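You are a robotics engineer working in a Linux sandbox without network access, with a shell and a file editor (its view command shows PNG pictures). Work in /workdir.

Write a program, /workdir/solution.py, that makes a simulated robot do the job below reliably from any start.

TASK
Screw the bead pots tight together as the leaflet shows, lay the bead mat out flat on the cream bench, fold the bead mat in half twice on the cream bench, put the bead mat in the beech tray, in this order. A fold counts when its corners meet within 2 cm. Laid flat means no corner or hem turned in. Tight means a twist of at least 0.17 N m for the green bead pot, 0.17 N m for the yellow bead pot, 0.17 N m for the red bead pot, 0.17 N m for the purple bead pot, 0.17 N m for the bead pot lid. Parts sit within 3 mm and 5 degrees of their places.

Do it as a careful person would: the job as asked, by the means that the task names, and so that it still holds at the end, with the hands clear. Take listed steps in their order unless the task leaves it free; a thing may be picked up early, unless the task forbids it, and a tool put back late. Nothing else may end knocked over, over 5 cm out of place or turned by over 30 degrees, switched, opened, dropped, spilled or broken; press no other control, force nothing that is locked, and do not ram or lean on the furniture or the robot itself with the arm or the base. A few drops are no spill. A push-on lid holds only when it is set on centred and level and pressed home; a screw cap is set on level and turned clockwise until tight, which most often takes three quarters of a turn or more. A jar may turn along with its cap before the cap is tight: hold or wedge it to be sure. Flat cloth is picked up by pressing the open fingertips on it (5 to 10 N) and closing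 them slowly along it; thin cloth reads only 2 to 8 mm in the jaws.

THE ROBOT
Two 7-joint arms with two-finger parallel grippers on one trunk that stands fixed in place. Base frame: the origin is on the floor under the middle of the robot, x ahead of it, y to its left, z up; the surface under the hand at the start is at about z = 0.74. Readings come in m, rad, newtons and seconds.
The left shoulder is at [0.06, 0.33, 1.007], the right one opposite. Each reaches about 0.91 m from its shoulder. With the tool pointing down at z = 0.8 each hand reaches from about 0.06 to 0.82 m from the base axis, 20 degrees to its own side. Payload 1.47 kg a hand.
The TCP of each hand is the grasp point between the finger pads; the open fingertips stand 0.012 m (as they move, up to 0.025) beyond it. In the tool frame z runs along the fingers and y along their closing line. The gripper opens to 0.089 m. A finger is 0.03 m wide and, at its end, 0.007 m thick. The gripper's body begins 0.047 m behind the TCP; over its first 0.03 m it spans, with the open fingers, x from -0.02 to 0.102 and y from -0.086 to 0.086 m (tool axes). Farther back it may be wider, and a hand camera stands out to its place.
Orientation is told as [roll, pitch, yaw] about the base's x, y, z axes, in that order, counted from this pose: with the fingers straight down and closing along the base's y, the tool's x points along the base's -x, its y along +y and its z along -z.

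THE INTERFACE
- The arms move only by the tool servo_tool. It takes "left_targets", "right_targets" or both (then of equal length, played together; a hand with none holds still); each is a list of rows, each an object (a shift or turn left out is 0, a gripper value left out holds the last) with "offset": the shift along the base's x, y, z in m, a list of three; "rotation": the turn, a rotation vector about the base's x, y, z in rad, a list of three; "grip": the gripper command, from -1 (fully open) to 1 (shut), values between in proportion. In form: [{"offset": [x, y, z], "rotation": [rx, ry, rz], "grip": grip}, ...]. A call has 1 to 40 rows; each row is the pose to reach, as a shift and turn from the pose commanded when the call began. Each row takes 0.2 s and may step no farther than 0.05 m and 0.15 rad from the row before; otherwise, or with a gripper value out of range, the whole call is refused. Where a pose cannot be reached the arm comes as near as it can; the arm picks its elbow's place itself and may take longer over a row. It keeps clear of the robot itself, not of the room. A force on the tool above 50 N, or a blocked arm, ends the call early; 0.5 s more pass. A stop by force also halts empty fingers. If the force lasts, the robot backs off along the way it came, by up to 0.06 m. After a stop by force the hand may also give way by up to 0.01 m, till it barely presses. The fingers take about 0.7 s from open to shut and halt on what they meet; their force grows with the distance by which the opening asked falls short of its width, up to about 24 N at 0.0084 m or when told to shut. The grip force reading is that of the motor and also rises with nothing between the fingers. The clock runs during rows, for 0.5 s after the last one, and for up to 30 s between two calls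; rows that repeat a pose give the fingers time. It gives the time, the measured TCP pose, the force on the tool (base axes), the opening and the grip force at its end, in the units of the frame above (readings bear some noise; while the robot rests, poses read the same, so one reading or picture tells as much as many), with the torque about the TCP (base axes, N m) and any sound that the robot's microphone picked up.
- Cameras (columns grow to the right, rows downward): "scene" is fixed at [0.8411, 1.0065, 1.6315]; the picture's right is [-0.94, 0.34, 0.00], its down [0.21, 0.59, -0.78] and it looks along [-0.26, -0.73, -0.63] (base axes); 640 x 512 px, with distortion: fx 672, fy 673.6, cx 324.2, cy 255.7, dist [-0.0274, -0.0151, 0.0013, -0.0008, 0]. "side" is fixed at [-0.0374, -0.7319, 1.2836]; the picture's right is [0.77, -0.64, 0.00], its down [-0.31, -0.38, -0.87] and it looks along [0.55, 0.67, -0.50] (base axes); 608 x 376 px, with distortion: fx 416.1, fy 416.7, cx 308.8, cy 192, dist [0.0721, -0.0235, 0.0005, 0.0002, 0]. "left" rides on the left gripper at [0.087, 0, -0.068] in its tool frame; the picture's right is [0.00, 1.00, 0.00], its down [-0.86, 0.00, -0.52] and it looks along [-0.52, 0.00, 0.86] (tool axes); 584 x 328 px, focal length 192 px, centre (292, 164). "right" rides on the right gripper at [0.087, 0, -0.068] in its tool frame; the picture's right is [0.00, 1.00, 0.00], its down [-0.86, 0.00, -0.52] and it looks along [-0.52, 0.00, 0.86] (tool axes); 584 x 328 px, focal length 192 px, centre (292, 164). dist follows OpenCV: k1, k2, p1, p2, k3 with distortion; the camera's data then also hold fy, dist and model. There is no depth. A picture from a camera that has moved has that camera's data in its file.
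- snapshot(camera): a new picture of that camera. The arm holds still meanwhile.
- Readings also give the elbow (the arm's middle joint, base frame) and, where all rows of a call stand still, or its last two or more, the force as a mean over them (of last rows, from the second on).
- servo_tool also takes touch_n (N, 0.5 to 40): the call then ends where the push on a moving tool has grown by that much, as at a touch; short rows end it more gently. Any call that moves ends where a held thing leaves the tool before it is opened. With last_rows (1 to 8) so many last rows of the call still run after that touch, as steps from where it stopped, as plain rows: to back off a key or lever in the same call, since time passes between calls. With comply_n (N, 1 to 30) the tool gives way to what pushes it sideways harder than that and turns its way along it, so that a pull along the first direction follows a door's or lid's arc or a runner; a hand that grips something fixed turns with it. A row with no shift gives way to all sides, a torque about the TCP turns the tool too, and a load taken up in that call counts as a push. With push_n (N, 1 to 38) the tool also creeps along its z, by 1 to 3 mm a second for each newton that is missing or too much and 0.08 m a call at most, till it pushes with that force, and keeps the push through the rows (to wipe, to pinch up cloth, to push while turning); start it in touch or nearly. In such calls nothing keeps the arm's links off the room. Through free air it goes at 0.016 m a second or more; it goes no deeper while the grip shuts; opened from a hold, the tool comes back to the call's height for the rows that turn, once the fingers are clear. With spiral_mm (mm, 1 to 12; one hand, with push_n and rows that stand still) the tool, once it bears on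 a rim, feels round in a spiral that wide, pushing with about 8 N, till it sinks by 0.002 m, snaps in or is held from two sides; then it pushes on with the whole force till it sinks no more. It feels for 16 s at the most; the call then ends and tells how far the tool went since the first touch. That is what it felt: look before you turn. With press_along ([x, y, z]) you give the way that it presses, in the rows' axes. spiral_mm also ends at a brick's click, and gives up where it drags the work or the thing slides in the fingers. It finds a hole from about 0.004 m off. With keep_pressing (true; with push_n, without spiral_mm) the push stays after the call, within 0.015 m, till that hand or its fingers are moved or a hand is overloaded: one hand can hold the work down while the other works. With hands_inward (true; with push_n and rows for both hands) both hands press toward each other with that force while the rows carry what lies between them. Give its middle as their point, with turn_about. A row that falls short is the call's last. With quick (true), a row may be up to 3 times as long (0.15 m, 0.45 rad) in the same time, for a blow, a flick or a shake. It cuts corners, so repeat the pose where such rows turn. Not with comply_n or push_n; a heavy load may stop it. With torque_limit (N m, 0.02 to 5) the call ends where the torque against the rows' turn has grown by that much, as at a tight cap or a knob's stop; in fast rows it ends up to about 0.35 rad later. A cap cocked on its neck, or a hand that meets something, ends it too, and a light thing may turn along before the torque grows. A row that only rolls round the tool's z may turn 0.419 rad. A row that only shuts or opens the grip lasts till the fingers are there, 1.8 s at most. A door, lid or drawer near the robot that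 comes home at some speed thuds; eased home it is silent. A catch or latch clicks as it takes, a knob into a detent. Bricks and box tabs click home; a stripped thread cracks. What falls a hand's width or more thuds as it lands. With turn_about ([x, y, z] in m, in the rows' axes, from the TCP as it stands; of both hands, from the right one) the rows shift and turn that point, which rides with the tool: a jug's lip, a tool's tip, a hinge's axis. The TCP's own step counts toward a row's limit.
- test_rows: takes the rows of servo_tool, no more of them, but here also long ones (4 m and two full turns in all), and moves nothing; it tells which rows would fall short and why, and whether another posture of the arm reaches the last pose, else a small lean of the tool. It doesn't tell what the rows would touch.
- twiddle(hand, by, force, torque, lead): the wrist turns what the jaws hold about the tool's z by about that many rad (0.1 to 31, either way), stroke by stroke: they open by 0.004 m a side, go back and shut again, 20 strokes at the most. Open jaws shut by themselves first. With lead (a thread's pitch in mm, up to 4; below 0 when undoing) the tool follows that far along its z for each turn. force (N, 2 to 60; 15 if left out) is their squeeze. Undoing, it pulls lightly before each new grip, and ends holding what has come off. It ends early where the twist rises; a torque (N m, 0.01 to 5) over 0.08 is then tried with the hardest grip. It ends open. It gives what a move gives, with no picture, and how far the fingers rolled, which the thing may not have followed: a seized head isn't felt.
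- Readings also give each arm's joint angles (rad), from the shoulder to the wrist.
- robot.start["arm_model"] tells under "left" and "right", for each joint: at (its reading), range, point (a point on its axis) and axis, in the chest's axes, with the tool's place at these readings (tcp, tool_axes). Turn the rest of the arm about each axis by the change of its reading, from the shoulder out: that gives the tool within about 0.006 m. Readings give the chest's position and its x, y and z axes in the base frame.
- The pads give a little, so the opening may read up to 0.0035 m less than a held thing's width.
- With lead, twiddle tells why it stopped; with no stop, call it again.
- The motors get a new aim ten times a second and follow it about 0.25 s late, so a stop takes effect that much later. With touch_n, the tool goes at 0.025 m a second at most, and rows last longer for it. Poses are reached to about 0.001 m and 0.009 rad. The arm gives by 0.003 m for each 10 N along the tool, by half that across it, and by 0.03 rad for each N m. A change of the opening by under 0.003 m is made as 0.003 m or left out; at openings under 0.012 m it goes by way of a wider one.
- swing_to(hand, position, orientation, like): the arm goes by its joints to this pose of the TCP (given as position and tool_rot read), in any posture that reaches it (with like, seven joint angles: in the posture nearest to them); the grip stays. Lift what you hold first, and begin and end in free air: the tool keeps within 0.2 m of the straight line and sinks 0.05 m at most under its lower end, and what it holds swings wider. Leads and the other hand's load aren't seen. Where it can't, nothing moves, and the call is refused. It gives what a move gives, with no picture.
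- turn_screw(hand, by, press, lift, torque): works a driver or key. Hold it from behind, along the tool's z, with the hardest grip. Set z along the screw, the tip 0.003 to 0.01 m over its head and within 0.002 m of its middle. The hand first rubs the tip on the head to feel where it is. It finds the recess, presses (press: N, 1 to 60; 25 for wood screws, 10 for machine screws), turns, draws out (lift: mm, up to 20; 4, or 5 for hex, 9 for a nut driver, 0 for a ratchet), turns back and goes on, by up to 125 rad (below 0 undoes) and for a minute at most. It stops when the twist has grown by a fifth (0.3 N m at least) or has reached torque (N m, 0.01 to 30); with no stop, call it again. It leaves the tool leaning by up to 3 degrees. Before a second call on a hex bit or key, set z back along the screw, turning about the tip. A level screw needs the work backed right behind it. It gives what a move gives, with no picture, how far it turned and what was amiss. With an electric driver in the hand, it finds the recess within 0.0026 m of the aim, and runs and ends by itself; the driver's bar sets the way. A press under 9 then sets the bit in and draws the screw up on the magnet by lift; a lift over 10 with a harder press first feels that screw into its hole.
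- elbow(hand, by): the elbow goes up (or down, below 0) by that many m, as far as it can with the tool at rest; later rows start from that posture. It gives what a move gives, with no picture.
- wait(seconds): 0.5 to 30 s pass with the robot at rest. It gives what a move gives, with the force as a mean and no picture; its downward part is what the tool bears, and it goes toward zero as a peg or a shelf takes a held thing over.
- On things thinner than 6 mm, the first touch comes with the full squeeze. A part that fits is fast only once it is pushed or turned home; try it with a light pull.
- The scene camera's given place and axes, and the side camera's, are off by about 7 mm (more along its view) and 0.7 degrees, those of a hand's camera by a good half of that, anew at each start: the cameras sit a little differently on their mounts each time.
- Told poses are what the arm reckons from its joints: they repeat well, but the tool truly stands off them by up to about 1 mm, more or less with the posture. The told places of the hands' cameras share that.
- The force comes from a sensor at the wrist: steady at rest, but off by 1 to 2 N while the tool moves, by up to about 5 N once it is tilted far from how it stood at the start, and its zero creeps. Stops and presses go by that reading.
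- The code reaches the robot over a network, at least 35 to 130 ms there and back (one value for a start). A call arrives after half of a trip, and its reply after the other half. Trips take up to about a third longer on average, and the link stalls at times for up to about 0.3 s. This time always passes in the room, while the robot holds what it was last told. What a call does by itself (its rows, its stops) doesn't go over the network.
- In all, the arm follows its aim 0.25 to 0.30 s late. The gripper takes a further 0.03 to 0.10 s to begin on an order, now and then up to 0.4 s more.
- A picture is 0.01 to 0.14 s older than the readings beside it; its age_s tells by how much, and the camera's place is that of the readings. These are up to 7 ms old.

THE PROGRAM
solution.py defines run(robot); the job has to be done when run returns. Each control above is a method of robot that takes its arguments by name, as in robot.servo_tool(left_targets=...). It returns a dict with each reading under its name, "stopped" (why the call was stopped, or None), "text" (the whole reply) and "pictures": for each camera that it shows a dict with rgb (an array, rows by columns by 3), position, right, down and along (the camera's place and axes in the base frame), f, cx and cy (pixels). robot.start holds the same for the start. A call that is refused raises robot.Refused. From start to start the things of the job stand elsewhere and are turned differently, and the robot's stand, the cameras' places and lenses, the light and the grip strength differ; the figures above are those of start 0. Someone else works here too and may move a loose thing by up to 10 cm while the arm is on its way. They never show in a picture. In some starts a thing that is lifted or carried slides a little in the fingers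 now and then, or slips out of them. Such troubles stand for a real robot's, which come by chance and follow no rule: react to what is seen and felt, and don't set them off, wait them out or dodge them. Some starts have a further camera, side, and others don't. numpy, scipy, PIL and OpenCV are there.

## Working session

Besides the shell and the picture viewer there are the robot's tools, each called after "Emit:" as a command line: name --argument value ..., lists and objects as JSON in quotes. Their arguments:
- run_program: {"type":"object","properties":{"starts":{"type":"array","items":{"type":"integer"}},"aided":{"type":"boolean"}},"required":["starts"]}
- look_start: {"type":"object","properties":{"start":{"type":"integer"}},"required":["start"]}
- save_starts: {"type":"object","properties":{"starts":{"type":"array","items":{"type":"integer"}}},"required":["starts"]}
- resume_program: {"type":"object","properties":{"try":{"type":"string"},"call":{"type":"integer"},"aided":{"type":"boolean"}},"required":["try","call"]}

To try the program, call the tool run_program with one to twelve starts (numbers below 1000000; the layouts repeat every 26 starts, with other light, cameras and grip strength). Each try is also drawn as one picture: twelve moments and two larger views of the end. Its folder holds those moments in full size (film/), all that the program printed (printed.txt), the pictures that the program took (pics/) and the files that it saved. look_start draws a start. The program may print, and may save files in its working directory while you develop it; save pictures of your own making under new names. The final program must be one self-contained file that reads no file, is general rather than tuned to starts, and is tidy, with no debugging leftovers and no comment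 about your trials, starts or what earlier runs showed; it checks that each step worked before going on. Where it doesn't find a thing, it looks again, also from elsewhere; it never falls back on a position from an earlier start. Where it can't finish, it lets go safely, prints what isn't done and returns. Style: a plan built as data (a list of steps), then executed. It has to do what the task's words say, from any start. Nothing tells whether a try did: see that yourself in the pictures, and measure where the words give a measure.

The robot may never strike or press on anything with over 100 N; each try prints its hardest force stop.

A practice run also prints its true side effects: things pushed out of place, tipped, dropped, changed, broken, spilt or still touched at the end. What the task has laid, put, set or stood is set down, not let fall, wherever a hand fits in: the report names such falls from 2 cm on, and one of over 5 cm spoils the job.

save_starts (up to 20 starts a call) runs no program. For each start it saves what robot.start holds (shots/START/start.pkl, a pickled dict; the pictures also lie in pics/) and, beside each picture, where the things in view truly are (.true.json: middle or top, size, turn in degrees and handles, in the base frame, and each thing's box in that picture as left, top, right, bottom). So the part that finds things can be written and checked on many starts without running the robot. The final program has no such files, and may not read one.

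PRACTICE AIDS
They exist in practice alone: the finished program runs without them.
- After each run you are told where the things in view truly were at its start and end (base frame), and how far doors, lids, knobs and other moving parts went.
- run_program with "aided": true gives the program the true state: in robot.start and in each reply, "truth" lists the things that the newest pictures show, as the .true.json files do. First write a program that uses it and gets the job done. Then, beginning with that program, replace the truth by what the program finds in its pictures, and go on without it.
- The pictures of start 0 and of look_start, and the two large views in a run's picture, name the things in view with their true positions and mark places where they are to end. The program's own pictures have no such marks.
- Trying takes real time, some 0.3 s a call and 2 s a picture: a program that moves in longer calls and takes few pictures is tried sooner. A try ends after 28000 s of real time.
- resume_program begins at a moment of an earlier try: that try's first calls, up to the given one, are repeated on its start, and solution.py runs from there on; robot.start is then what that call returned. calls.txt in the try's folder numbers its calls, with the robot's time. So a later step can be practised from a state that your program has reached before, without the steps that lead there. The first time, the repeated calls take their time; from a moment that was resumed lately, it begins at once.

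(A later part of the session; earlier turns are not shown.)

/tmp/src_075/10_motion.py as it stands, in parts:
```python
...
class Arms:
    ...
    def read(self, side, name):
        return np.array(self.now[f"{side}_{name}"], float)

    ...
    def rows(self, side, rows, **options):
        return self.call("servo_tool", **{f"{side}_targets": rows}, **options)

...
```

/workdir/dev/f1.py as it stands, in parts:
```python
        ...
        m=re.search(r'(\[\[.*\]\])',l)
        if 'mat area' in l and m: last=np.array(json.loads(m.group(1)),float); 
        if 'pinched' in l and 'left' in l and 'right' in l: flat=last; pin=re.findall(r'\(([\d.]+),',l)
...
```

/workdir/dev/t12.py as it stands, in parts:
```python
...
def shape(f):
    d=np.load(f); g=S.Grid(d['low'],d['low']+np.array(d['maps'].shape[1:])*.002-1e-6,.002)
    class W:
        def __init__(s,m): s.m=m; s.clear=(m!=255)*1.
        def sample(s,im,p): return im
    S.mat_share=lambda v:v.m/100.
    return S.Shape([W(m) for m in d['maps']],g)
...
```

```bash
cd /workdir/dev; cat src/00_head.py src/35_shape.py; cat devlog.py; ls; ls x
```

```text
"""Screw the bead pots into a tower, lay the bead mat flat, fold it twice, put it in the tray."""
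import contextlib
import itertools
import math
from dataclasses import dataclass, replace

import cv2
import numpy as np
from scipy import ndimage, optimize
from scipy.spatial.transform import Rotation

BENCH_Z = 0.74
SIDES = ("left", "right")
SHOULDER = {"left": np.array([0.06, 0.33, 1.007]), "right": np.array([0.06, -0.33, 1.007])}
OUTWARD = {"left": 1.0, "right": -1.0}
FULL_OPENING = 0.0888

BENCH_SIZE = np.array([0.60, 1.22])
LEAFLET_WIDTH, LEAFLET_DEPTH, LEAFLET_HEIGHT = 0.42, 0.195, 0.265
TRAY_SIZE, TRAY_HEIGHT, TRAY_FLOOR, TRAY_HUE = np.array([0.26, 0.23]), 0.025, 0.005, 58
MAT_LONG, MAT_SHORT, MAT_HUE = 0.35, 0.25, -105
POT_RADIUS, BEAD_RADIUS, BEAD_HEIGHT, POT_PITCH = 0.025, 0.021, 0.025, 0.026


@dataclass(frozen=True)
class Part:
    """A pot or the lid; hue and strength are those of its colour against the cream bench."""
    name: str
    hue: float
    strength: float
    height: float = 0.031


BLUE = Part("blue bead pot", -110, 0.60)
LID = Part("bead pot lid", -103, 0.14, 0.013)
TOWER = (BLUE, Part("green bead pot", 178, 0.38), Part("yellow bead pot", 80, 0.55),
         Part("red bead pot", 20, 0.52), Part("purple bead pot", -64, 0.48), LID)


class Trouble(Exception):
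    """A step could not be finished."""


class Setback(Trouble):
    """The mat slipped or came to lie badly, so that some of the work has to be done again."""


def unit(v):
    v = np.asarray(v, float)
    return v / max(np.linalg.norm(v), 1e-9)


def dist(a, b):
    return float(np.linalg.norm(np.asarray(a, float) - np.asarray(b, float)))


def heading(v):
    return math.atan2(v[1], v[0])


def toward(angle):
    return np.array([math.cos(angle), math.sin(angle)])


def wrap(angle):
    return (angle + math.pi) % math.tau - math.pi


def above(xy, height):
    """The point (or points) at a height over the bench."""
    xy = np.asarray(xy, float)[..., :2]
    return np.concatenate([xy, np.broadcast_to(BENCH_Z + np.asarray(height), xy.shape[:-1])[..., None]], -1)


# ---------------------------------------------------------------- the mat's outline

@dataclass(frozen=True)
class Tip:
    """A corner of the mat's outline, with the two ways in which the outline leaves it."""
    xy: np.ndarray
    arms: np.ndarray

    @property
    def inward(self):
        return unit(self.arms.sum(0))

    @property
    def angle(self):
        return math.acos(np.clip(self.arms[0] @ self.arms[1], -1, 1))

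    def arms_toward(self, xy):
        """The arms, that one first which points more nearly at a place."""
        return self.arms[np.argsort(-self.arms @ (xy - self.xy))]


class Shape:
    """The mat's outline on the bench, from the cells that it covers in every view."""

    def __init__(self, views, grid, height=0.002):
        points = above(grid.points, height)
        share = np.min([np.where(view.sample(view.clear, points) > 0.99, view.sample(mat_share(view), points), np.inf)
                        for view in views], axis=0)
        self.grid, self.unseen = grid, np.isinf(share)
        covered = cv2.GaussianBlur(np.where(self.unseen, 0, share).astype(np.float32), (0, 0), 0.7) > 0.5
        self.mask = ndimage.binary_fill_holes(largest_patch(covered))
        self.share = self.mask.sum() * grid.cell ** 2 / (MAT_LONG * MAT_SHORT)
        contours = cv2.findContours(self.mask.astype(np.uint8), cv2.RETR_EXTERNAL, cv2.CHAIN_APPROX_NONE)[0]
        self.rim = grid.place(contours[0][:, 0, ::-1]) if contours else np.zeros((1, 2))

    @property
    def found(self):
        return self.share > 0.1

    @property
    def whole(self):
        """Whether the views show the mat and all of its rim."""
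        return self.found and (ndimage.binary_dilation(self.mask, iterations=2) & self.unseen).sum() < 12

    @property
    def centre(self):
        return self.grid.points[self.mask].mean(0)

    @property
    def box(self):
        """The least rectangle about the outline; its longer side comes first and points to the left."""
        centre, size, degrees = cv2.minAreaRect(self.rim.astype(np.float32))
        return Box(np.array(centre), np.sort(size)[::-1], math.radians(degrees + 90 * (size[1] > size[0])) % math.pi)

    @property
    def corners(self):
        """The outermost points toward the box's corners: near left, near right, far right and far left."""
        local = self.box.local(self.rim)
        return self.rim[[np.argmax(local @ signs) for signs in ((1, 1), (-1, 1), (-1, -1), (1, -1))]]

    @property
    def lacks(self):
        """By how much the sides are shorter than the mat's: near, right, far and left."""
        return np.tile((MAT_LONG, MAT_SHORT), 2) - np.linalg.norm(self.corners - np.roll(self.corners, -1, 0), axis=1)

    @property
    def dents(self):
        """How far the outline strays from the straight lines between its corners."""
        quad = self.corners.astype(np.float32)
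        return max(abs(cv2.pointPolygonTest(quad, tuple(point), True)) for point in self.rim)

    @property
    def blunt(self):
        """Which of the corners are not sharp, as one is that is turned in."""
        sharp = self.tips(widest=1.95)
        return np.array([not any(dist(tip.xy, corner) < 0.01 for tip in sharp) for corner in self.corners])

    def tips(self, span=0.03, widest=2.3):
        """The outline's corners, the sharpest first."""
        count = round(span / self.grid.cell / 1.1)
        ahead, behind = (np.roll(self.rim, shift, 0) - self.rim for shift in (-count, count))
        angles = (np.arctan2(*behind.T[::-1]) - np.arctan2(*ahead.T[::-1])) % math.tau
        if cv2.contourArea(self.rim.astype(np.float32), oriented=True) < 0:
            angles = math.tau - angles
        angles = ndimage.gaussian_filter1d(angles, 1.0, mode="wrap")
        sharpest = (angles == ndimage.minimum_filter1d(angles, 2 * count - 1, mode="wrap")) & (angles < widest)
        return [Tip(self.rim[i], np.array([unit(ahead[i]), unit(behind[i])]))
                for i in sorted(np.flatnonzero(sharpest), key=lambda i: angles[i])]


def largest_patch(mask):
    labels, count = ndimage.label(mask)
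    return labels == 1 + np.argmax(np.bincount(labels.ravel(), minlength=2)[1:]) if count else mask


import time, traceback, pickle, sys
np.set_printoptions(precision=4, suppress=True, linewidth=200)
DEV = {"truth": {}, "t": 0.0, "n": 0, "robot": None, "f": None, "pic": 0}
def note(*a):
    if DEV["f"] is None: DEV["f"] = open("log.txt", "w")
    print(f"[{DEV['n']} {DEV['t']:.0f}s]", *[round(x, 4) if isinstance(x, float) else x for x in a], file=DEV["f"], flush=True)
def off(part, xy):
    t = DEV["truth"].get(part.name)
    return None if t is None or xy is None else ("err", ((np.array(xy) - t["centre"][:2]) * 1000).round(1).tolist())
def state():
    if "truth" not in DEV["robot"].start: return ""
    DEV["robot"].snapshot(camera="left"); DEV["robot"].snapshot(camera="right")
    T = [DEV["truth"].get(p.name) for p in TOWER]; b = T[0]
    on = [t for t in T if t and dist(t["centre"][:2], b["centre"][:2]) < .03]
    return (f"B{[round(v * 1000) for v in np.subtract(b['centre'], (0, 0, .74))]}/{b['tilt']:.0f} ".replace(", ", ",") +
            " ".join(f"{(u['centre'][2] - l['centre'][2]) * 1000:.0f}:{(l['yaw'] - u['yaw']) % 360:.0f}" for l, u in zip(on, on[1:])) +
            f" top{((np.array(on[-1]['centre']) - b['centre'])[:2] * 1000).round().astype(int).tolist()}/{on[-1]['tilt']:.0f}")
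class Proxy:
    def __init__(self, robot): self.r = robot; self.start = robot.start; self.Refused = robot.Refused; self.keep(robot.start)
    def keep(self, r):
        for t in r.get("truth", []):
            if "centre" in t: DEV["truth"][t["name"]] = t
        DEV["t"] = r.get("time_s", DEV["t"])
    def __getattr__(self, name):
        def f(**k):
            if DEV["t"] > DEV.get("cap", 1150): raise RuntimeError("dev time cap")
            r = getattr(self.r, name)(**k); DEV["n"] += 1; self.keep(r)
            if r.get("stopped") and "force on the tool changed" not in r["stopped"] and "torque" not in r["stopped"] or "out of reach" in r["text"]:
                note("  !", name, r.get("stopped"), [l for l in r["text"].splitlines() if "out of reach" in l])
            for l in r["text"].splitlines():
                if "sound" in l.lower() or "heard" in l.lower(): note("  ~", l)
            return r
        return f
_run = run
def run(robot):
    DEV["robot"] = Proxy(robot)
    try: MAIN(DEV["robot"])
    except Exception:
        note(traceback.format_exc()[-400:]); print(traceback.format_exc().splitlines()[-1])
    DEV["cap"] = 1e9
    note("END", state(), mat_state(), "GAP", gaps(), "cpu", time.process_time())
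MAIN = _run
def mat_truth():
    t = DEV["truth"].get("bead mat")
    return None if t is None else np.array(t["own_corners"]) - (0, 0, .74)
def mat_state(fresh=False):
    if "truth" not in DEV["robot"].start: return ""
    if fresh: DEV["robot"].snapshot(camera="scene")
    t = DEV["truth"].get("bead mat"); c = mat_truth()
    d = lambda i, j: round(dist(c[i], c[j]) * 1000)
    return f"open {t['lies_open']} top {round((t['top_z'] - .74) * 1000)} d01,23,03,12,02,13 {[d(0,1), d(2,3), d(0,3), d(1,2), d(0,2), d(1,3)]} " + str((c * 1000).round().astype(int).tolist()).replace(" ", "")
def show(worker, views, shape, tag=None):
    c = shape.centre if shape.found else np.array([.45, 0]); g = Grid.around(c, (.18, .24), .0012)
    im = np.dstack([fused(views[:1], g, lambda v: v.rgb[..., k])[0] for k in range(3)]); seen = views[0].sample(views[0].clear, above(g.points, 0.)) > .9
    im[~seen] = np.dstack([fused(views, g, lambda v: v.rgb[..., k])[0] for k in range(3)])[~seen]
    im = np.ascontiguousarray((255 * (im / 255).clip(0, 1) ** .75).astype(np.uint8)); px = lambda p: tuple(((np.array(p)[:2] - g.low) / g.cell)[::-1].round().astype(int).tolist())
    for p in shape.rim[::4]: cv2.circle(im, px(p), 0, (255, 255, 255), -1)
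    for t in shape.tips(): cv2.circle(im, px(t.xy), 5, (0, 0, 0), 1)
    if mat_truth() is not None:
        for q, col in zip(mat_truth(), [(255, 0, 0), (0, 255, 0), (255, 255, 0), (255, 0, 255)]): cv2.circle(im, px(q), 2, col, -1)
    cv2.imwrite(f"m{DEV['n']:03d}.png", im[::-1, ::-1, ::-1])
    g = Grid.around(c, (.2, .3), .002); P = above(g.points, .002)
    np.savez_compressed(f"o{DEV['n']:03d}.npz", low=g.low, truth=mat_truth() if mat_truth() is not None else np.zeros((4, 3)), origins=[v.origin for v in views],
        maps=[np.where(v.sample(v.clear, P) > .99, np.clip(v.sample(mat_share(v), P), 0, 2) * 100, 255).astype(np.uint8) for v in views])
    note("mat", "area", round(shape.share, 3), shape.whole, mat_state())
def bare_worker(robot):
    """a worker for resumed experiments: the scene from the truth"""
    class R: pass
    start = dict(robot.start); start["pictures"] = {s: robot.snapshot(camera=s)["pictures"][s] for s in SIDES}; robot.start = start
    w = Worker(robot); r = robot.snapshot(camera="scene"); T = {t["name"] + "/top" * ("top" in t): t for t in r["truth"]}
    T.update(DEV["truth"]); T.setdefault("beech tray", {"centre": [.418, -.386], "yaw": -90})
    b = Box(np.array(T["cream bench/top"]["top"][:2]), BENCH_SIZE); t = T["beech tray"]
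    w.scene = Scene(b, Box(np.array([b.low[0] + .388 + LEAFLET_DEPTH / 2, b.centre[1]]), np.array([LEAFLET_DEPTH, LEAFLET_WIDTH])),
                    Box(np.array(t["centre"][:2]), TRAY_SIZE, math.radians(t["yaw"] + 90)))
    if BLUE.name in T and LID.name in T and dist(T[BLUE.name]["centre"][:2], T[LID.name]["centre"][:2]) < .02:
        w.scene.stack = list(TOWER); w.scene.places[BLUE] = np.array(T[BLUE.name]["centre"][:2])
    w.scene.mat_at = np.array(T['bead mat']['centre'][:2])
    return w
def show_notch(view, notch):
    g2 = Grid.around(notch, (.09, .12), .0006); L = view.sample(view.light, above(g2.points, .003))
    im = np.clip(128 + (ndimage.gaussian_filter(L, 1) - ndimage.gaussian_filter(L, 8)) * 1200, 0, 255).astype(np.uint8)
    cv2.imwrite(f"m{DEV['n']:03d}.png", np.dstack([im] * 3)[::-1, ::-1])
def gaps():
    c = mat_truth()
    if c is None: return None
    D = [[dist(a, b) for b in c] for a in c]
    return round(1000 * (max(D[0][3], D[1][2]) if D[0][1] > .25 and D[2][3] > .25 else np.max(D)))
def closeup(w, side):
    v = w.arms.robot.snapshot(camera=side)["pictures"][side]["rgb"]
    cv2.imwrite(f"m{DEV['n']:03d}.png", cv2.resize(np.ascontiguousarray(v[60:300, 152:432]), None, fx=1.5, fy=1.5, interpolation=cv2.INTER_CUBIC)[..., ::-1]); note("closeup", mat_state())
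def name_layers(*places):
    c = mat_truth()
    if c is not None: DEV["order"] = [int(np.argmin(np.linalg.norm(c[:, :2] - p, axis=1))) for p in places]
def layer_corners():
    c = mat_truth()
    return None if c is None or "order" not in DEV else c[DEV["order"]]
def layers(fresh=False):
    """offsets of the layers' corners in mm (x, y, z): after one fold top minus bottom at each end, after two against the lowest"""
    if fresh and "truth" in DEV["robot"].start: DEV["robot"].snapshot(camera="scene")
    c = layer_corners()
    if c is None: return ""
    mm = lambda v: str((v * 1000).round().astype(int).tolist()).replace(" ", "")
    return "L" + mm(c[1] - c[0]) + "R" + mm(c[2] - c[3]) + (mm(c[[0, 3]]) if fresh else "") if dist(c[0], c[3]) > .25 else "Q" + mm(turn_back(c[1:] - c[0]))
def keep_views(w, tag, views, floor):
    c = layer_corners()
    pickle.dump(dict(views=[(v.rgb.astype(np.uint8), v.origin, v.frame, v.camera.focal, v.camera.centre, v.camera.lens, v.camera.mount.copy(), v.camera.bench_chroma) for v in views],
                     corners=c, floor=floor, tray=(w.scene.tray.centre, w.scene.tray.yaw)), open(f"v{DEV['n']:03d}_{tag}.pkl", "wb"))
def true_flanks(w):
    if "truth" not in DEV["robot"].start: return ""
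    DEV["robot"].snapshot(camera="scene"); c = layer_corners()[:, :2]; across = unit(c[1] + c[2] - c[0] - c[3])
    return [round(1000 * float((2 * w.arms.at(s)[:2] - c[i] - c[j]) @ across)) for s, i, j in (("left", 0, 1), ("right", 3, 2))]
def tops():
    t = DEV["truth"].get("bead mat")
    return "" if t is None else f"top {round((t['top_z'] - .74) * 1000)}"
def turn_back(v):
    a = DEV.get("turn", 0.0); R = np.array([[math.cos(a), math.sin(a), 0], [-math.sin(a), math.cos(a), 0], [0, 0, 1]])
    return v @ R.T
def on_rim(w):
    """overhang and height of the right end's bottom and top corner"""
    c = layer_corners()
    if c is None or dist(c[0], c[3]) < .25: return ""
    rim, out = left_rim(w.scene.tray)
    return "rim b%d/%d t%d/%d" % tuple(np.round([1000 * v for k in (3, 2) for v in ((rim - c[k, :2]) @ out, c[k, 2])]))
S.py
a.py
acts.py
aid.py
base0.py
build.py
ck.py
cl.py
devlog.py
ds.py
ex.sh
exp.py
exp1.py
f1.py
fl.sh
hp.py
last.sh
lay.py
lg.sh
ml.sh
mm.py
mo.py
oo.py
pics.sh
pp.py
sh.py
sm.sh
src
sub.py
t1.py
t10.py
t11.py
t12.py
t13.py
t14.py
t15.py
t16.py
t17.py
t18.py
t19.py
t2.py
t20.py
t21.py
t3.py
t4.py
t5.py
t6.py
t7.py
t8.py
t9.py
u.py
vv.py
x
a1.py
a2.py
a3.py
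a4.py
b0.py
b1.py
b2.py
b3.py
b4.py
bed.py
c4.py
e1.py
e2.py
e3.py
e4.py
e5.py
f.py
full.py
full2.py
full3.py
g.py
lib.py
```

```bash
cd /workdir/dev; cat acts.py; python3 acts.py 077 073 2>&1 | cut -c1-260; ls /workdir /workdir/runs 2>/dev/null | tail -30
```

```text
import re,sys,glob
for run in sys.argv[1:]:
  for d in sorted(glob.glob(f'/workdir/runs/{run}_start*'),key=lambda d:int(d.split('start')[1])):
    out=[];share=None
    for l in open(d+'/log.txt'):
        m=re.match(r'\[(\d+) (\d+)s\] (.*)',l)
        if not m: continue
        n,t,s=m.groups()
        if s.startswith('flat?'): share=round(100*float(s.split()[1]))
        elif s.startswith('ACT'): out.append(f"{share}{s.split()[1][:2].replace('di','D').replace('he','H').replace('sm','s').replace('sc','C').replace('br','b').replace('fe','F')}")
        elif s.startswith('setback'): out[-1]+='!'+{'slipped':'s','pinched':'p','bunched':'b','follow':'f','get at':'g','far end':'e','free way':'w'}[next(k for k in ('slipped','pinched','bunched','follow','get at','far end','free way') if k in s)]
        elif s.startswith('STEP fold the bead mat once'): out.append(f'{share}=OK@{t}')
        elif s.startswith('STEP lay the'): out.append(f'|{t}:')
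    print(run,d.split('start')[1],' '.join(out))
077 2 |103: 34D 29H!p 29D!s 46H 57H 81H 97b 99H 100=OK@458
077 3 |99: 28D 62H 79H 97b 99H 94s 98s 98b 98s 98b 99s 98b 98s 97s 97s 98H 100s 100=OK@645 |708: 53H 51H
077 6 |101: 29D 26H 63H 87b 85H 84H 90s!g 90D 56H 85H 92s 94s 94H 99s 99s 99s 99H 96b
077 8 |104: 28D 53H 98s 101=OK@276 |457: 27F 32D 60H 99=OK@642
077 11 |107: 27D 58H 91s 101=OK@275 |454: 29F 35D 27H 37H 46H 40D
077 12 |104: 30D 31H 75D 59H 76D 36H 45D 57H 93b 98H 96b 99C 75H
077 13 |102: 24D 37D 40H 88s 99=OK@361 |432: 48H 47D 53H 98b 98s 99s 99=OK@670 |748: 46D
077 17 |98: 28D 30D!s 24D 44H 55H 56D 42H 45D 61H 76H 80H 79H
077 18 |132: 28D!p 34D 59H 41D 61H 88b 89H!f 50D!p 51D!p
077 19 |108: 31D 61H 95s 100=OK@270 |456: 30F 32D 55H 63H 64D 54H
077 22 |112: 30D 53H 92s 94s 95s 95H 96s 96s 96s 96H 99b 99s 98b 97H 97b 97D 55H 76H
077 23 |106: 31D 62H 96b 97H!s 45D 52H 90b 98C 68H 70H 100=OK@612
073 1 |486: 27D 54H 80H 87s 92s 94s 94H 96s 97s 96s 96H 94s 98s 99s 100D
073 4 |404: 37D 55H 100=OK@558 |669: 26D!b 23D 50H 76H 95b 98H!g 98H!g 98D 60H 95b 99C 82H 88H
073 5 |654: 24D 46H 75H!p 75H!p 76H!g 75D 52H 66H 50D 57H
073 6 |351: 28D 31H 43H 100s 101b 101C 77H 97s 99=OK@678
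073 8 |360: 28D 50H 44D 43H 90H 99s 101=OK@758
073 11 |342: 27D 53H 53D 56H 78H 98s 99=OK@729
073 14 |452: 27D 56H 94H 93b 92H 97s 99s 99s 98H 94s 96s 96D 52H 98b 99s 101=OK@1028 |1198: 29F 33D
073 16 |205: 23D 67H!g 65D 55H 77H 96s 98s 99s 99H 101=OK@623 |835: 28F 35D 33H 34D 31H 30D 29D
073 17 |358: 28D 53H 85H 97b 101s 102=OK@584 |793: 27F 33D 62H 91b 94C 71H 98s 101=OK@1072 |1104: 90s 100=OK@1132 |1243: 24D
073 18 |372: 29D 40H 94s
073 20 |363: 24D 34H 53H 56D!g 56H 65H 74H 76H 97b 98D!s 42H 65H 98s 98s 100H 100b 100s 98=OK@1046 |1162: 26D
073 21 |499: 24D 49H 89H 90s 89H 91s 94s 95s 95H 93s 93D 55H 72H 82H 95s 99=OK@1137 |1238: 31D
073_start4
073_start5
073_start6
073_start8
074_start4
075_start0
075_start12
075_start13
075_start17
075_start2
075_start22
075_start23
075_start3
075_start4
075_start6
075_start7
075_start9
076_start4
077_start11
077_start12
077_start13
077_start17
077_start18
077_start19
077_start2
077_start22
077_start23
077_start3
077_start6
077_start8
```

```bash
cd /workdir/dev; for s in 3 22; do echo "== $s"; grep -E "flat\?|ACT|\] mat area" /workdir/runs/077_start$s/log.txt | sed -E 's/d01,23,03,12,02,13 //; s/mat area //' | awk '/open/{m=$0} /flat\?/{print m; print "     ",$0} /ACT/{print "     ",$0}' | cut -c1-190 | sed -E 's/\[\[.*\]\]//' | paste - - - | tr -s ' \t' | cut -c1-200; done; cat mo.py
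```

```text
== 3
[57 106s] 0.279 True open 0.28 top 46 [103, 86, 146, 82, 179, 56] 	 [57 106s] flat? 0.279 [136. 141. 134. 163.] 26 [1 1 0 0]	 [57 106s] ACT diagonal
[94 185s] 0.618 True open 0.62 top 20 [336, 322, 200, 250, 436, 141] 	 [94 185s] flat? 0.618 [ 20. 7. -66. 224.] 32 [0 0 0 1]	 [98 192s] ACT hem
[123 239s] 0.794 True open 0.79 top 26 [340, 329, 142, 236, 424, 330] 	 [123 239s] flat? 0.794 [ 2. 20. 59. 59.] 26 [0 1 0 1]	 [123 239s] ACT hem
[151 288s] 0.968 True open 0.96 top 16 [349, 329, 227, 250, 434, 393] 	 [151 288s] flat? 0.968 [ 5. 7. 12. 26.] 16 [0 0 0 1]	 [151 288s] ACT brush
[161 313s] 0.989 True open 0.98 top 9 [354, 333, 237, 250, 435, 406] 	 [161 313s] flat? 0.989 [-0. 5. 11. 14.] 13 [0 0 0 1]	 [161 313s] ACT hem
[184 348s] 0.941 True open 0.92 top 17 [348, 348, 219, 236, 432, 399] 	 [184 348s] flat? 0.941 [ 8. 19. 6. 22.] 8 [0 0 0 0]	 [184 348s] ACT smooth
[195 370s] 0.978 True open 0.96 top 16 [351, 347, 221, 247, 439, 401] 	 [195 370s] flat? 0.978 [ 4. 10. 7. 22.] 15 [0 0 0 0]	 [195 370s] ACT smooth
[206 392s] 0.977 True open 0.98 top 16 [353, 349, 218, 249, 439, 403] 	 [206 392s] flat? 0.977 [ 8. 8. 10. 22.] 14 [0 0 0 1]	 [206 392s] ACT brush
[216 416s] 0.983 True open 0.97 top 16 [352, 351, 221, 249, 438, 407] 	 [216 416s] flat? 0.983 [ 4. 6. 8. 18.] 9 [0 0 0 0]	 [216 416s] ACT smooth
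[227 438s] 0.984 True open 0.95 top 16 [353, 348, 219, 247, 440, 400] 	 [227 438s] flat? 0.984 [ 4. 8. 7. 22.] 16 [0 0 0 1]	 [227 438s] ACT brush
[237 461s] 0.987 True open 0.97 top 16 [353, 352, 223, 249, 440, 407] 	 [237 461s] flat? 0.987 [ 6. 7. 4. 17.] 11 [0 0 0 0]	 [237 461s] ACT smooth
[248 482s] 0.977 True open 0.97 top 16 [353, 346, 218, 249, 436, 404] 	 [248 482s] flat? 0.977 [ 7. 7. 6. 25.] 12 [0 0 0 1]	 [248 482s] ACT brush
[258 506s] 0.977 True open 0.97 top 16 [353, 347, 220, 249, 436, 406] 	 [258 506s] flat? 0.977 [ 7. 5. 8. 23.] 10 [0 0 0 0]	 [258 506s] ACT smooth
[269 527s] 0.972 True open 0.96 top 16 [353, 349, 220, 249, 436, 408] 	 [269 527s] flat? 0.972 [ 5. 6. 5. 22.] 7 [0 0 0 0]	 [269 527s] ACT smooth
[280 550s] 0.974 True open 0.96 top 16 [352, 348, 219, 250, 432, 410] 	 [280 550s] flat? 0.974 [ 7. 5. 6. 23.] 7 [0 0 0 0]	 [280 550s] ACT smooth
[293 584s] 0.985 True open 0.98 top 14 [348, 349, 220, 249, 424, 415] 	 [293 584s] flat? 0.985 [ 10. 7. -10. 23.] 11 [0 0 0 0]	 [293 584s] ACT hem
[316 623s] 0.997 True open 0.98 top 13 [349, 350, 235, 252, 425, 427] 	 [316 623s] flat? 0.997 [ 8. 4. 6. 18.] 9 [0 0 0 0]	 [316 623s] ACT smooth
[327 645s] 1.0 True open 1.0 top 8 [353, 349, 245, 251, 431, 429] 	 [327 645s] flat? 1.0 [ 3. 6. 6. 12.] 8 [0 0 0 0]	[364 712s] 0.528 True open 0.5 top 37 [345, 347, 12, 19, 359, 333] 
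 [364 712s] flat? 0.528 [-21. 136. 2. 130.] 18 [0 1 0 0]	 [364 712s] ACT hem	[391 763s] 0.508 True open 0.51 top 23 [343, 273, 41, 44, 299, 316] 
 [391 763s] flat? 0.508 [ 29. 144. 6. 129.] 20 [1 1 0 1]	 [391 763s] ACT hem	
== 22
[64 124s] 0.3 True open 0.31 top 46 [124, 118, 138, 77, 192, 66] 	 [64 124s] flat? 0.3 [137. 148. 143. 159.] 36 [1 1 1 0]	 [64 124s] ACT diagonal
[100 201s] 0.534 True open 0.54 top 38 [346, 308, 223, 151, 334, 219] 	 [100 201s] flat? 0.534 [132. 103. -20. 25.] 23 [0 0 0 0]	 [104 207s] ACT hem
[130 252s] 0.915 True open 0.91 top 17 [346, 350, 197, 244, 435, 386] 	 [130 252s] flat? 0.915 [13. 10. 6. 37.] 14 [0 0 0 0]	 [130 252s] ACT smooth
[141 273s] 0.941 True open 0.94 top 16 [345, 353, 220, 247, 439, 400] 	 [141 273s] flat? 0.941 [12. 10. 5. 21.] 14 [0 0 0 0]	 [141 273s] ACT smooth
[152 293s] 0.954 True open 0.95 top 17 [350, 352, 217, 250, 434, 408] 	 [152 293s] flat? 0.954 [ 5. 8. -0. 27.] 9 [0 0 0 0]	 [152 293s] ACT smooth
[163 314s] 0.954 True open 0.95 top 16 [350, 349, 213, 250, 433, 404] 	 [163 314s] flat? 0.954 [ 8. 5. 9. 29.] 10 [0 0 0 0]	 [163 314s] ACT hem
[188 355s] 0.963 True open 0.96 top 16 [355, 349, 216, 253, 431, 414] 	 [188 355s] flat? 0.963 [ 4. 4. 10. 22.] 10 [0 0 0 0]	 [188 355s] ACT smooth
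[199 378s] 0.963 True open 0.96 top 16 [351, 349, 217, 253, 437, 405] 	 [199 378s] flat? 0.963 [ 8. 4. 6. 24.] 8 [0 0 0 0]	 [199 378s] ACT smooth
[210 399s] 0.964 True open 0.95 top 16 [355, 348, 217, 252, 437, 408] 	 [210 399s] flat? 0.964 [ 3. 3. 10. 25.] 6 [0 0 0 0]	 [210 399s] ACT smooth
[221 421s] 0.956 True open 0.95 top 16 [350, 348, 212, 252, 437, 400] 	 [221 421s] flat? 0.956 [ 6. 6. 10. 25.] 9 [0 0 0 0]	 [221 421s] ACT hem
[248 463s] 0.99 True open 0.99 top 18 [355, 337, 200, 254, 436, 388] 	 [248 463s] flat? 0.99 [ 2. 2. 5. 36.] 26 [0 0 0 1]	 [248 463s] ACT brush
[258 486s] 0.988 True open 0.98 top 15 [354, 341, 197, 254, 435, 391] 	 [258 486s] flat? 0.988 [ 5. 0. 3. 33.] 19 [0 0 0 0]	 [258 486s] ACT smooth
[269 508s] 0.981 True open 0.98 top 14 [355, 323, 198, 254, 436, 372] 	 [269 508s] flat? 0.981 [ 4. 2. 15. 36.] 31 [0 0 0 1]	 [269 508s] ACT brush
[289 540s] 0.973 True open 0.97 top 15 [354, 329, 197, 255, 437, 377] 	 [289 540s] flat? 0.973 [ 6. -1. 7. 40.] 29 [0 0 0 1]	 [289 540s] ACT hem
[313 580s] 0.966 True open 0.96 top 23 [358, 303, 209, 255, 435, 365] 	 [313 580s] flat? 0.966 [ 1. 0. 38. 25.] 19 [0 0 0 1]	 [313 580s] ACT brush
[323 604s] 0.968 True open 0.96 top 23 [357, 306, 213, 256, 437, 369] 	 [323 604s] flat? 0.968 [ 2. 1. 39. 17.] 14 [0 0 0 1]	 [323 604s] ACT diagonal
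[367 705s] 0.549 True open 0.55 top 27 [312, 280, 195, 245, 111, 354] 	 [367 705s] flat? 0.549 [181. 46. -23. 81.] 44 [1 0 0 0]	 [371 712s] ACT hem
[396 758s] 0.757 True open 0.76 top 37 [276, 281, 176, 242, 356, 337] 	 [396 758s] flat? 0.757 [58. 42. 35. 14.] 15 [0 0 0 0]	 [396 758s] ACT hem
import cv2, numpy as np, sys
# mo.py RUN scale start:n,n,n ...
run, scale = sys.argv[1], float(sys.argv[2]); out=[]
for a in sys.argv[3:]:
    s, ns = a.split(':')
    out.append(np.hstack([cv2.putText(cv2.resize(cv2.imread(f'/workdir/runs/{run}_start{s}/m{int(n):03d}.png'),(int(400*scale),int(300*scale)),interpolation=cv2.INTER_AREA),f'{s}:{n}',(2,12),0,.4,(0,0,0),1) for n in ns.split(',')]))
w=max(o.shape[1] for o in out)
cv2.imwrite('/workdir/view/s.png', np.vstack([np.pad(o,((0,0),(0,w-o.shape[1]),(0,0))) for o in out]))
```

```bash
cd /workdir/dev; rm -f /workdir/view/s.png; python3 mo.py 077 1.0 3:161,184,227 3:280,316,327 22:152,221,269; grep -E "\] mat area" /workdir/runs/077_start3/log.txt | sed -n '5,7p;16,18p' | cut -c1-200
```

```text
[151 288s] mat area 0.968 True open 0.96 top 16 d01,23,03,12,02,13 [349, 329, 227, 250, 434, 393] [[480,213,7],[446,-134,1],[694,-165,1],[702,164,1]]
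[161 313s] mat area 0.989 True open 0.98 top 9 d01,23,03,12,02,13 [354, 333, 237, 250, 435, 406] [[487,218,7],[446,-134,1],[694,-165,1],[718,167,1]]
[184 348s] mat area 0.941 True open 0.92 top 17 d01,23,03,12,02,13 [348, 348, 219, 236, 432, 399] [[411,180,5],[408,-168,1],[643,-184,1],[629,164,6]]
[280 550s] mat area 0.974 True open 0.96 top 16 d01,23,03,12,02,13 [352, 348, 219, 250, 432, 410] [[495,264,2],[437,-83,1],[684,-124,1],[710,223,3]]
[293 584s] mat area 0.985 True open 0.98 top 14 d01,23,03,12,02,13 [348, 349, 220, 249, 424, 415] [[538,275,4],[447,-61,1],[689,-121,1],[751,222,1]]
[316 623s] mat area 0.997 True open 0.98 top 13 d01,23,03,12,02,13 [349, 350, 235, 252, 425, 427] [[446,172,5],[430,-177,1],[682,-181,1],[681,169,1]]
```

View /workdir/view/s.png

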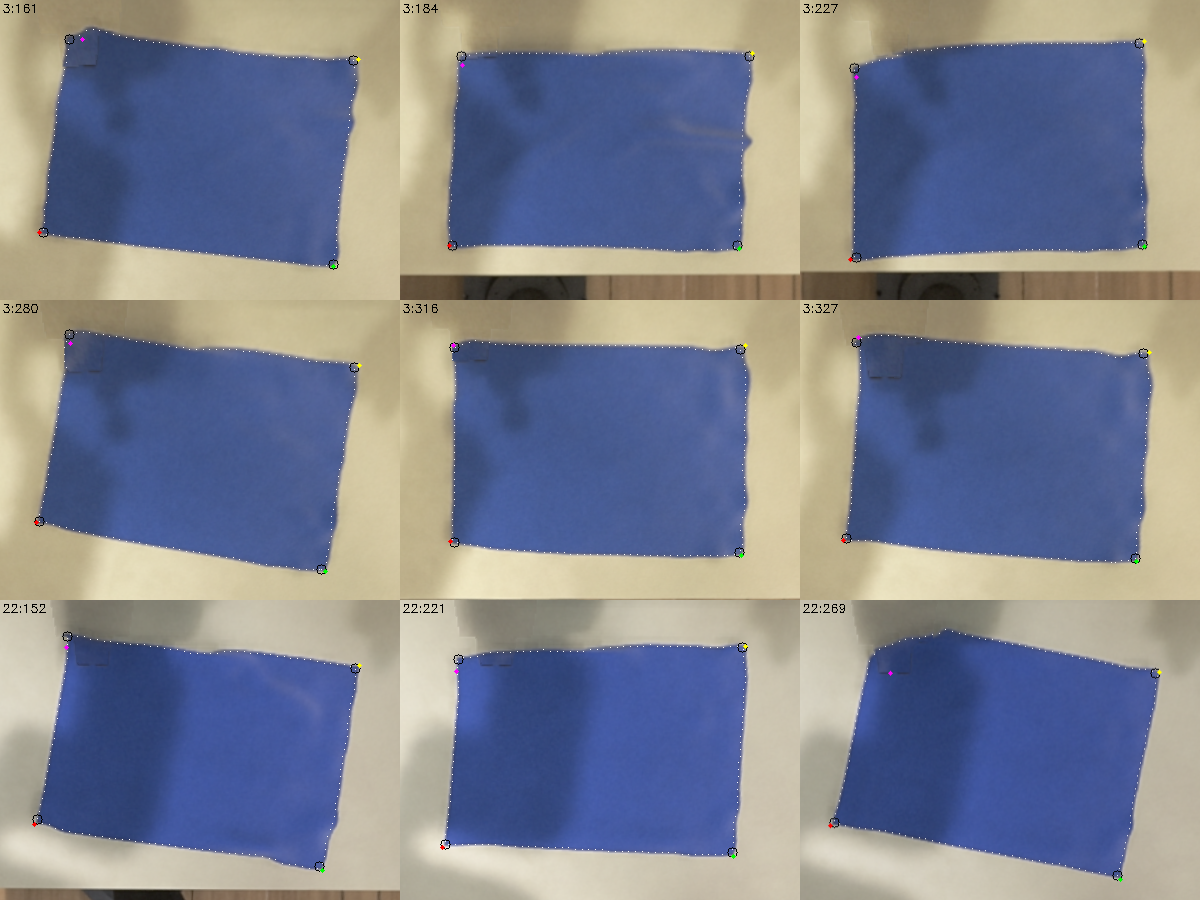

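```bash
cd /workdir/dev; for a in "22 163 248" "3 123 184" "3 293 316"; do set -- $a; echo "== $a"; awk -v a=$2 -v b=$3 '{n=substr($1,2)+0} n>=a && n<=b' /workdir/runs/077_start$1/log.txt | grep -E "span|laid|mat area" | sed -E 's/d01,23,03,12,02,13 //; s/mat area //; s/\[[-0-9., ]*\] [0-9]+ open/open/' | cut -c1-170; done
```

```text
== 22 163 248
[163 314s] 0.954 True open 0.95 top 16 [350, 349, 213, 250, 433, 404] [[299,208,2],[252,-139,1],[499,-176,1],[509,173,1]]
[178 339s] span 0.2727 open 0.21 top 269 [341, 287, 155, 238, 390, 338] [[307,216,99],[341,-114,19],[357,-138,255],[347,148,233]]
[180 345s] laid open 0.9 top 21 [354, 292, 219, 247, 409, 385] [[302,201,1],[284,-153,1],[531,-138,5],[516,154,1]]
[188 355s] 0.963 True open 0.96 top 16 [355, 349, 216, 253, 431, 414] [[304,199,3],[285,-155,1],[538,-163,1],[520,186,2]]
[199 378s] 0.963 True open 0.96 top 16 [351, 349, 217, 253, 437, 405] [[297,204,1],[291,-147,1],[544,-157,1],[514,191,1]]
[210 399s] 0.964 True open 0.95 top 16 [355, 348, 217, 252, 437, 408] [[314,216,1],[296,-139,1],[548,-153,1],[530,195,1]]
[221 421s] 0.956 True open 0.95 top 16 [350, 348, 212, 252, 437, 400] [[313,220,1],[303,-130,1],[555,-144,1],[524,203,1]]
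[238 448s] span 0.2881 open 0.22 top 267 [314, 343, 158, 180, 366, 371] [[533,153,238],[546,-160,225],[575,-156,47],[577,184,89]]
[240 453s] laid open 0.92 top 20 [314, 338, 197, 254, 408, 382] [[257,161,1],[251,-153,1],[505,-163,1],[454,171,1]]
[248 463s] 0.99 True open 0.99 top 18 [355, 337, 200, 254, 436, 388] [[255,195,2],[251,-160,1],[505,-162,1],[454,171,2]]
== 3 123 184
[123 239s] 0.794 True open 0.79 top 26 [340, 329, 142, 236, 424, 330] [[411,174,7],[422,-166,1],[658,-171,1],[548,139,1]]
[140 268s] span 0.2778 open 0.21 top 274 [336, 286, 178, 230, 382, 354] [[461,198,81],[498,-131,25],[509,-139,255],[513,147,243]]
[142 274s] laid open 0.9 top 25 [354, 280, 210, 245, 403, 371] [[486,213,6],[438,-138,1],[683,-139,6],[683,141,1]]
[151 288s] 0.968 True open 0.96 top 16 [349, 329, 227, 250, 434, 393] [[480,213,7],[446,-134,1],[694,-165,1],[702,164,1]]
[161 313s] 0.989 True open 0.98 top 9 [354, 333, 237, 250, 435, 406] [[487,218,7],[446,-134,1],[694,-165,1],[718,167,1]]
[174 334s] span 0.2697 open 0.25 top 272 [288, 329, 171, 165, 358, 343] [[686,137,246],[695,-151,238],[772,-175,94],[737,152,83]]
[176 339s] laid open 0.84 top 22 [300, 352, 222, 216, 398, 386] [[407,138,1],[421,-162,2],[635,-188,1],[627,164,4]]
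[184 348s] 0.941 True open 0.92 top 17 [348, 348, 219, 236, 432, 399] [[411,180,5],[408,-168,1],[643,-184,1],[629,164,6]]
== 3 293 316
[293 584s] 0.985 True open 0.98 top 14 [348, 349, 220, 249, 424, 415] [[538,275,4],[447,-61,1],[689,-121,1],[751,222,1]]
[306 607s] span 0.2823 open 0.25 top 279 [334, 289, 206, 189, 364, 372] [[458,161,60],[467,-173,72],[508,-143,254],[491,145,263]]
[308 614s] laid open 0.92 top 31 [352, 290, 222, 253, 394, 401] [[447,172,4],[433,-180,1],[683,-144,4],[667,145,15]]
[316 623s] 0.997 True open 0.98 top 13 [349, 350, 235, 252, 425, 427] [[446,172,5],[430,-177,1],[682,-181,1],[681,169,1]]
```

```bash
cd /workdir/dev; cat > seq.py <<'E'
import re,sys,cv2,numpy as np
# seq.py RUN scale start:first-last  (indices of lay-flat looks)
run,scale=sys.argv[1],float(sys.argv[2]);rows=[]
for a in sys.argv[3:]:
    s,r=a.split(':');i,j=map(int,r.split('-'));L=open(f'/workdir/runs/{run}_start{s}/log.txt').read().splitlines();out=[]
    for k,l in enumerate(L):
        m=re.match(r'\[(\d+) (\d+)s\] flat\? (\S+)',l)
        if m:
            act=next((x.split()[3] for x in L[k:k+8] if '] ACT' in x),'')
            im=cv2.resize(cv2.imread(f'/workdir/runs/{run}_start{s}/m{int(m[1]):03d}.png'),(int(400*scale),int(300*scale)),interpolation=cv2.INTER_AREA)
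            out.append(cv2.putText(im,f'{s}:{m[1]} {float(m[3]):.2f} {act}',(2,12),0,.4,(0,0,0),1))
    rows.append(np.hstack(out[i:j+1]))
w=max(o.shape[1] for o in rows)
cv2.imwrite('/workdir/view/s.png', np.vstack([np.pad(o,((0,0),(0,w-o.shape[1]),(0,0))) for o in rows]))
E
rm -f /workdir/view/s.png; python3 seq.py 077 0.62 17:3-7 17:8-11 6:1-5 12:1-5 12:6-10 11:5-9
```

```text
(no output)
```

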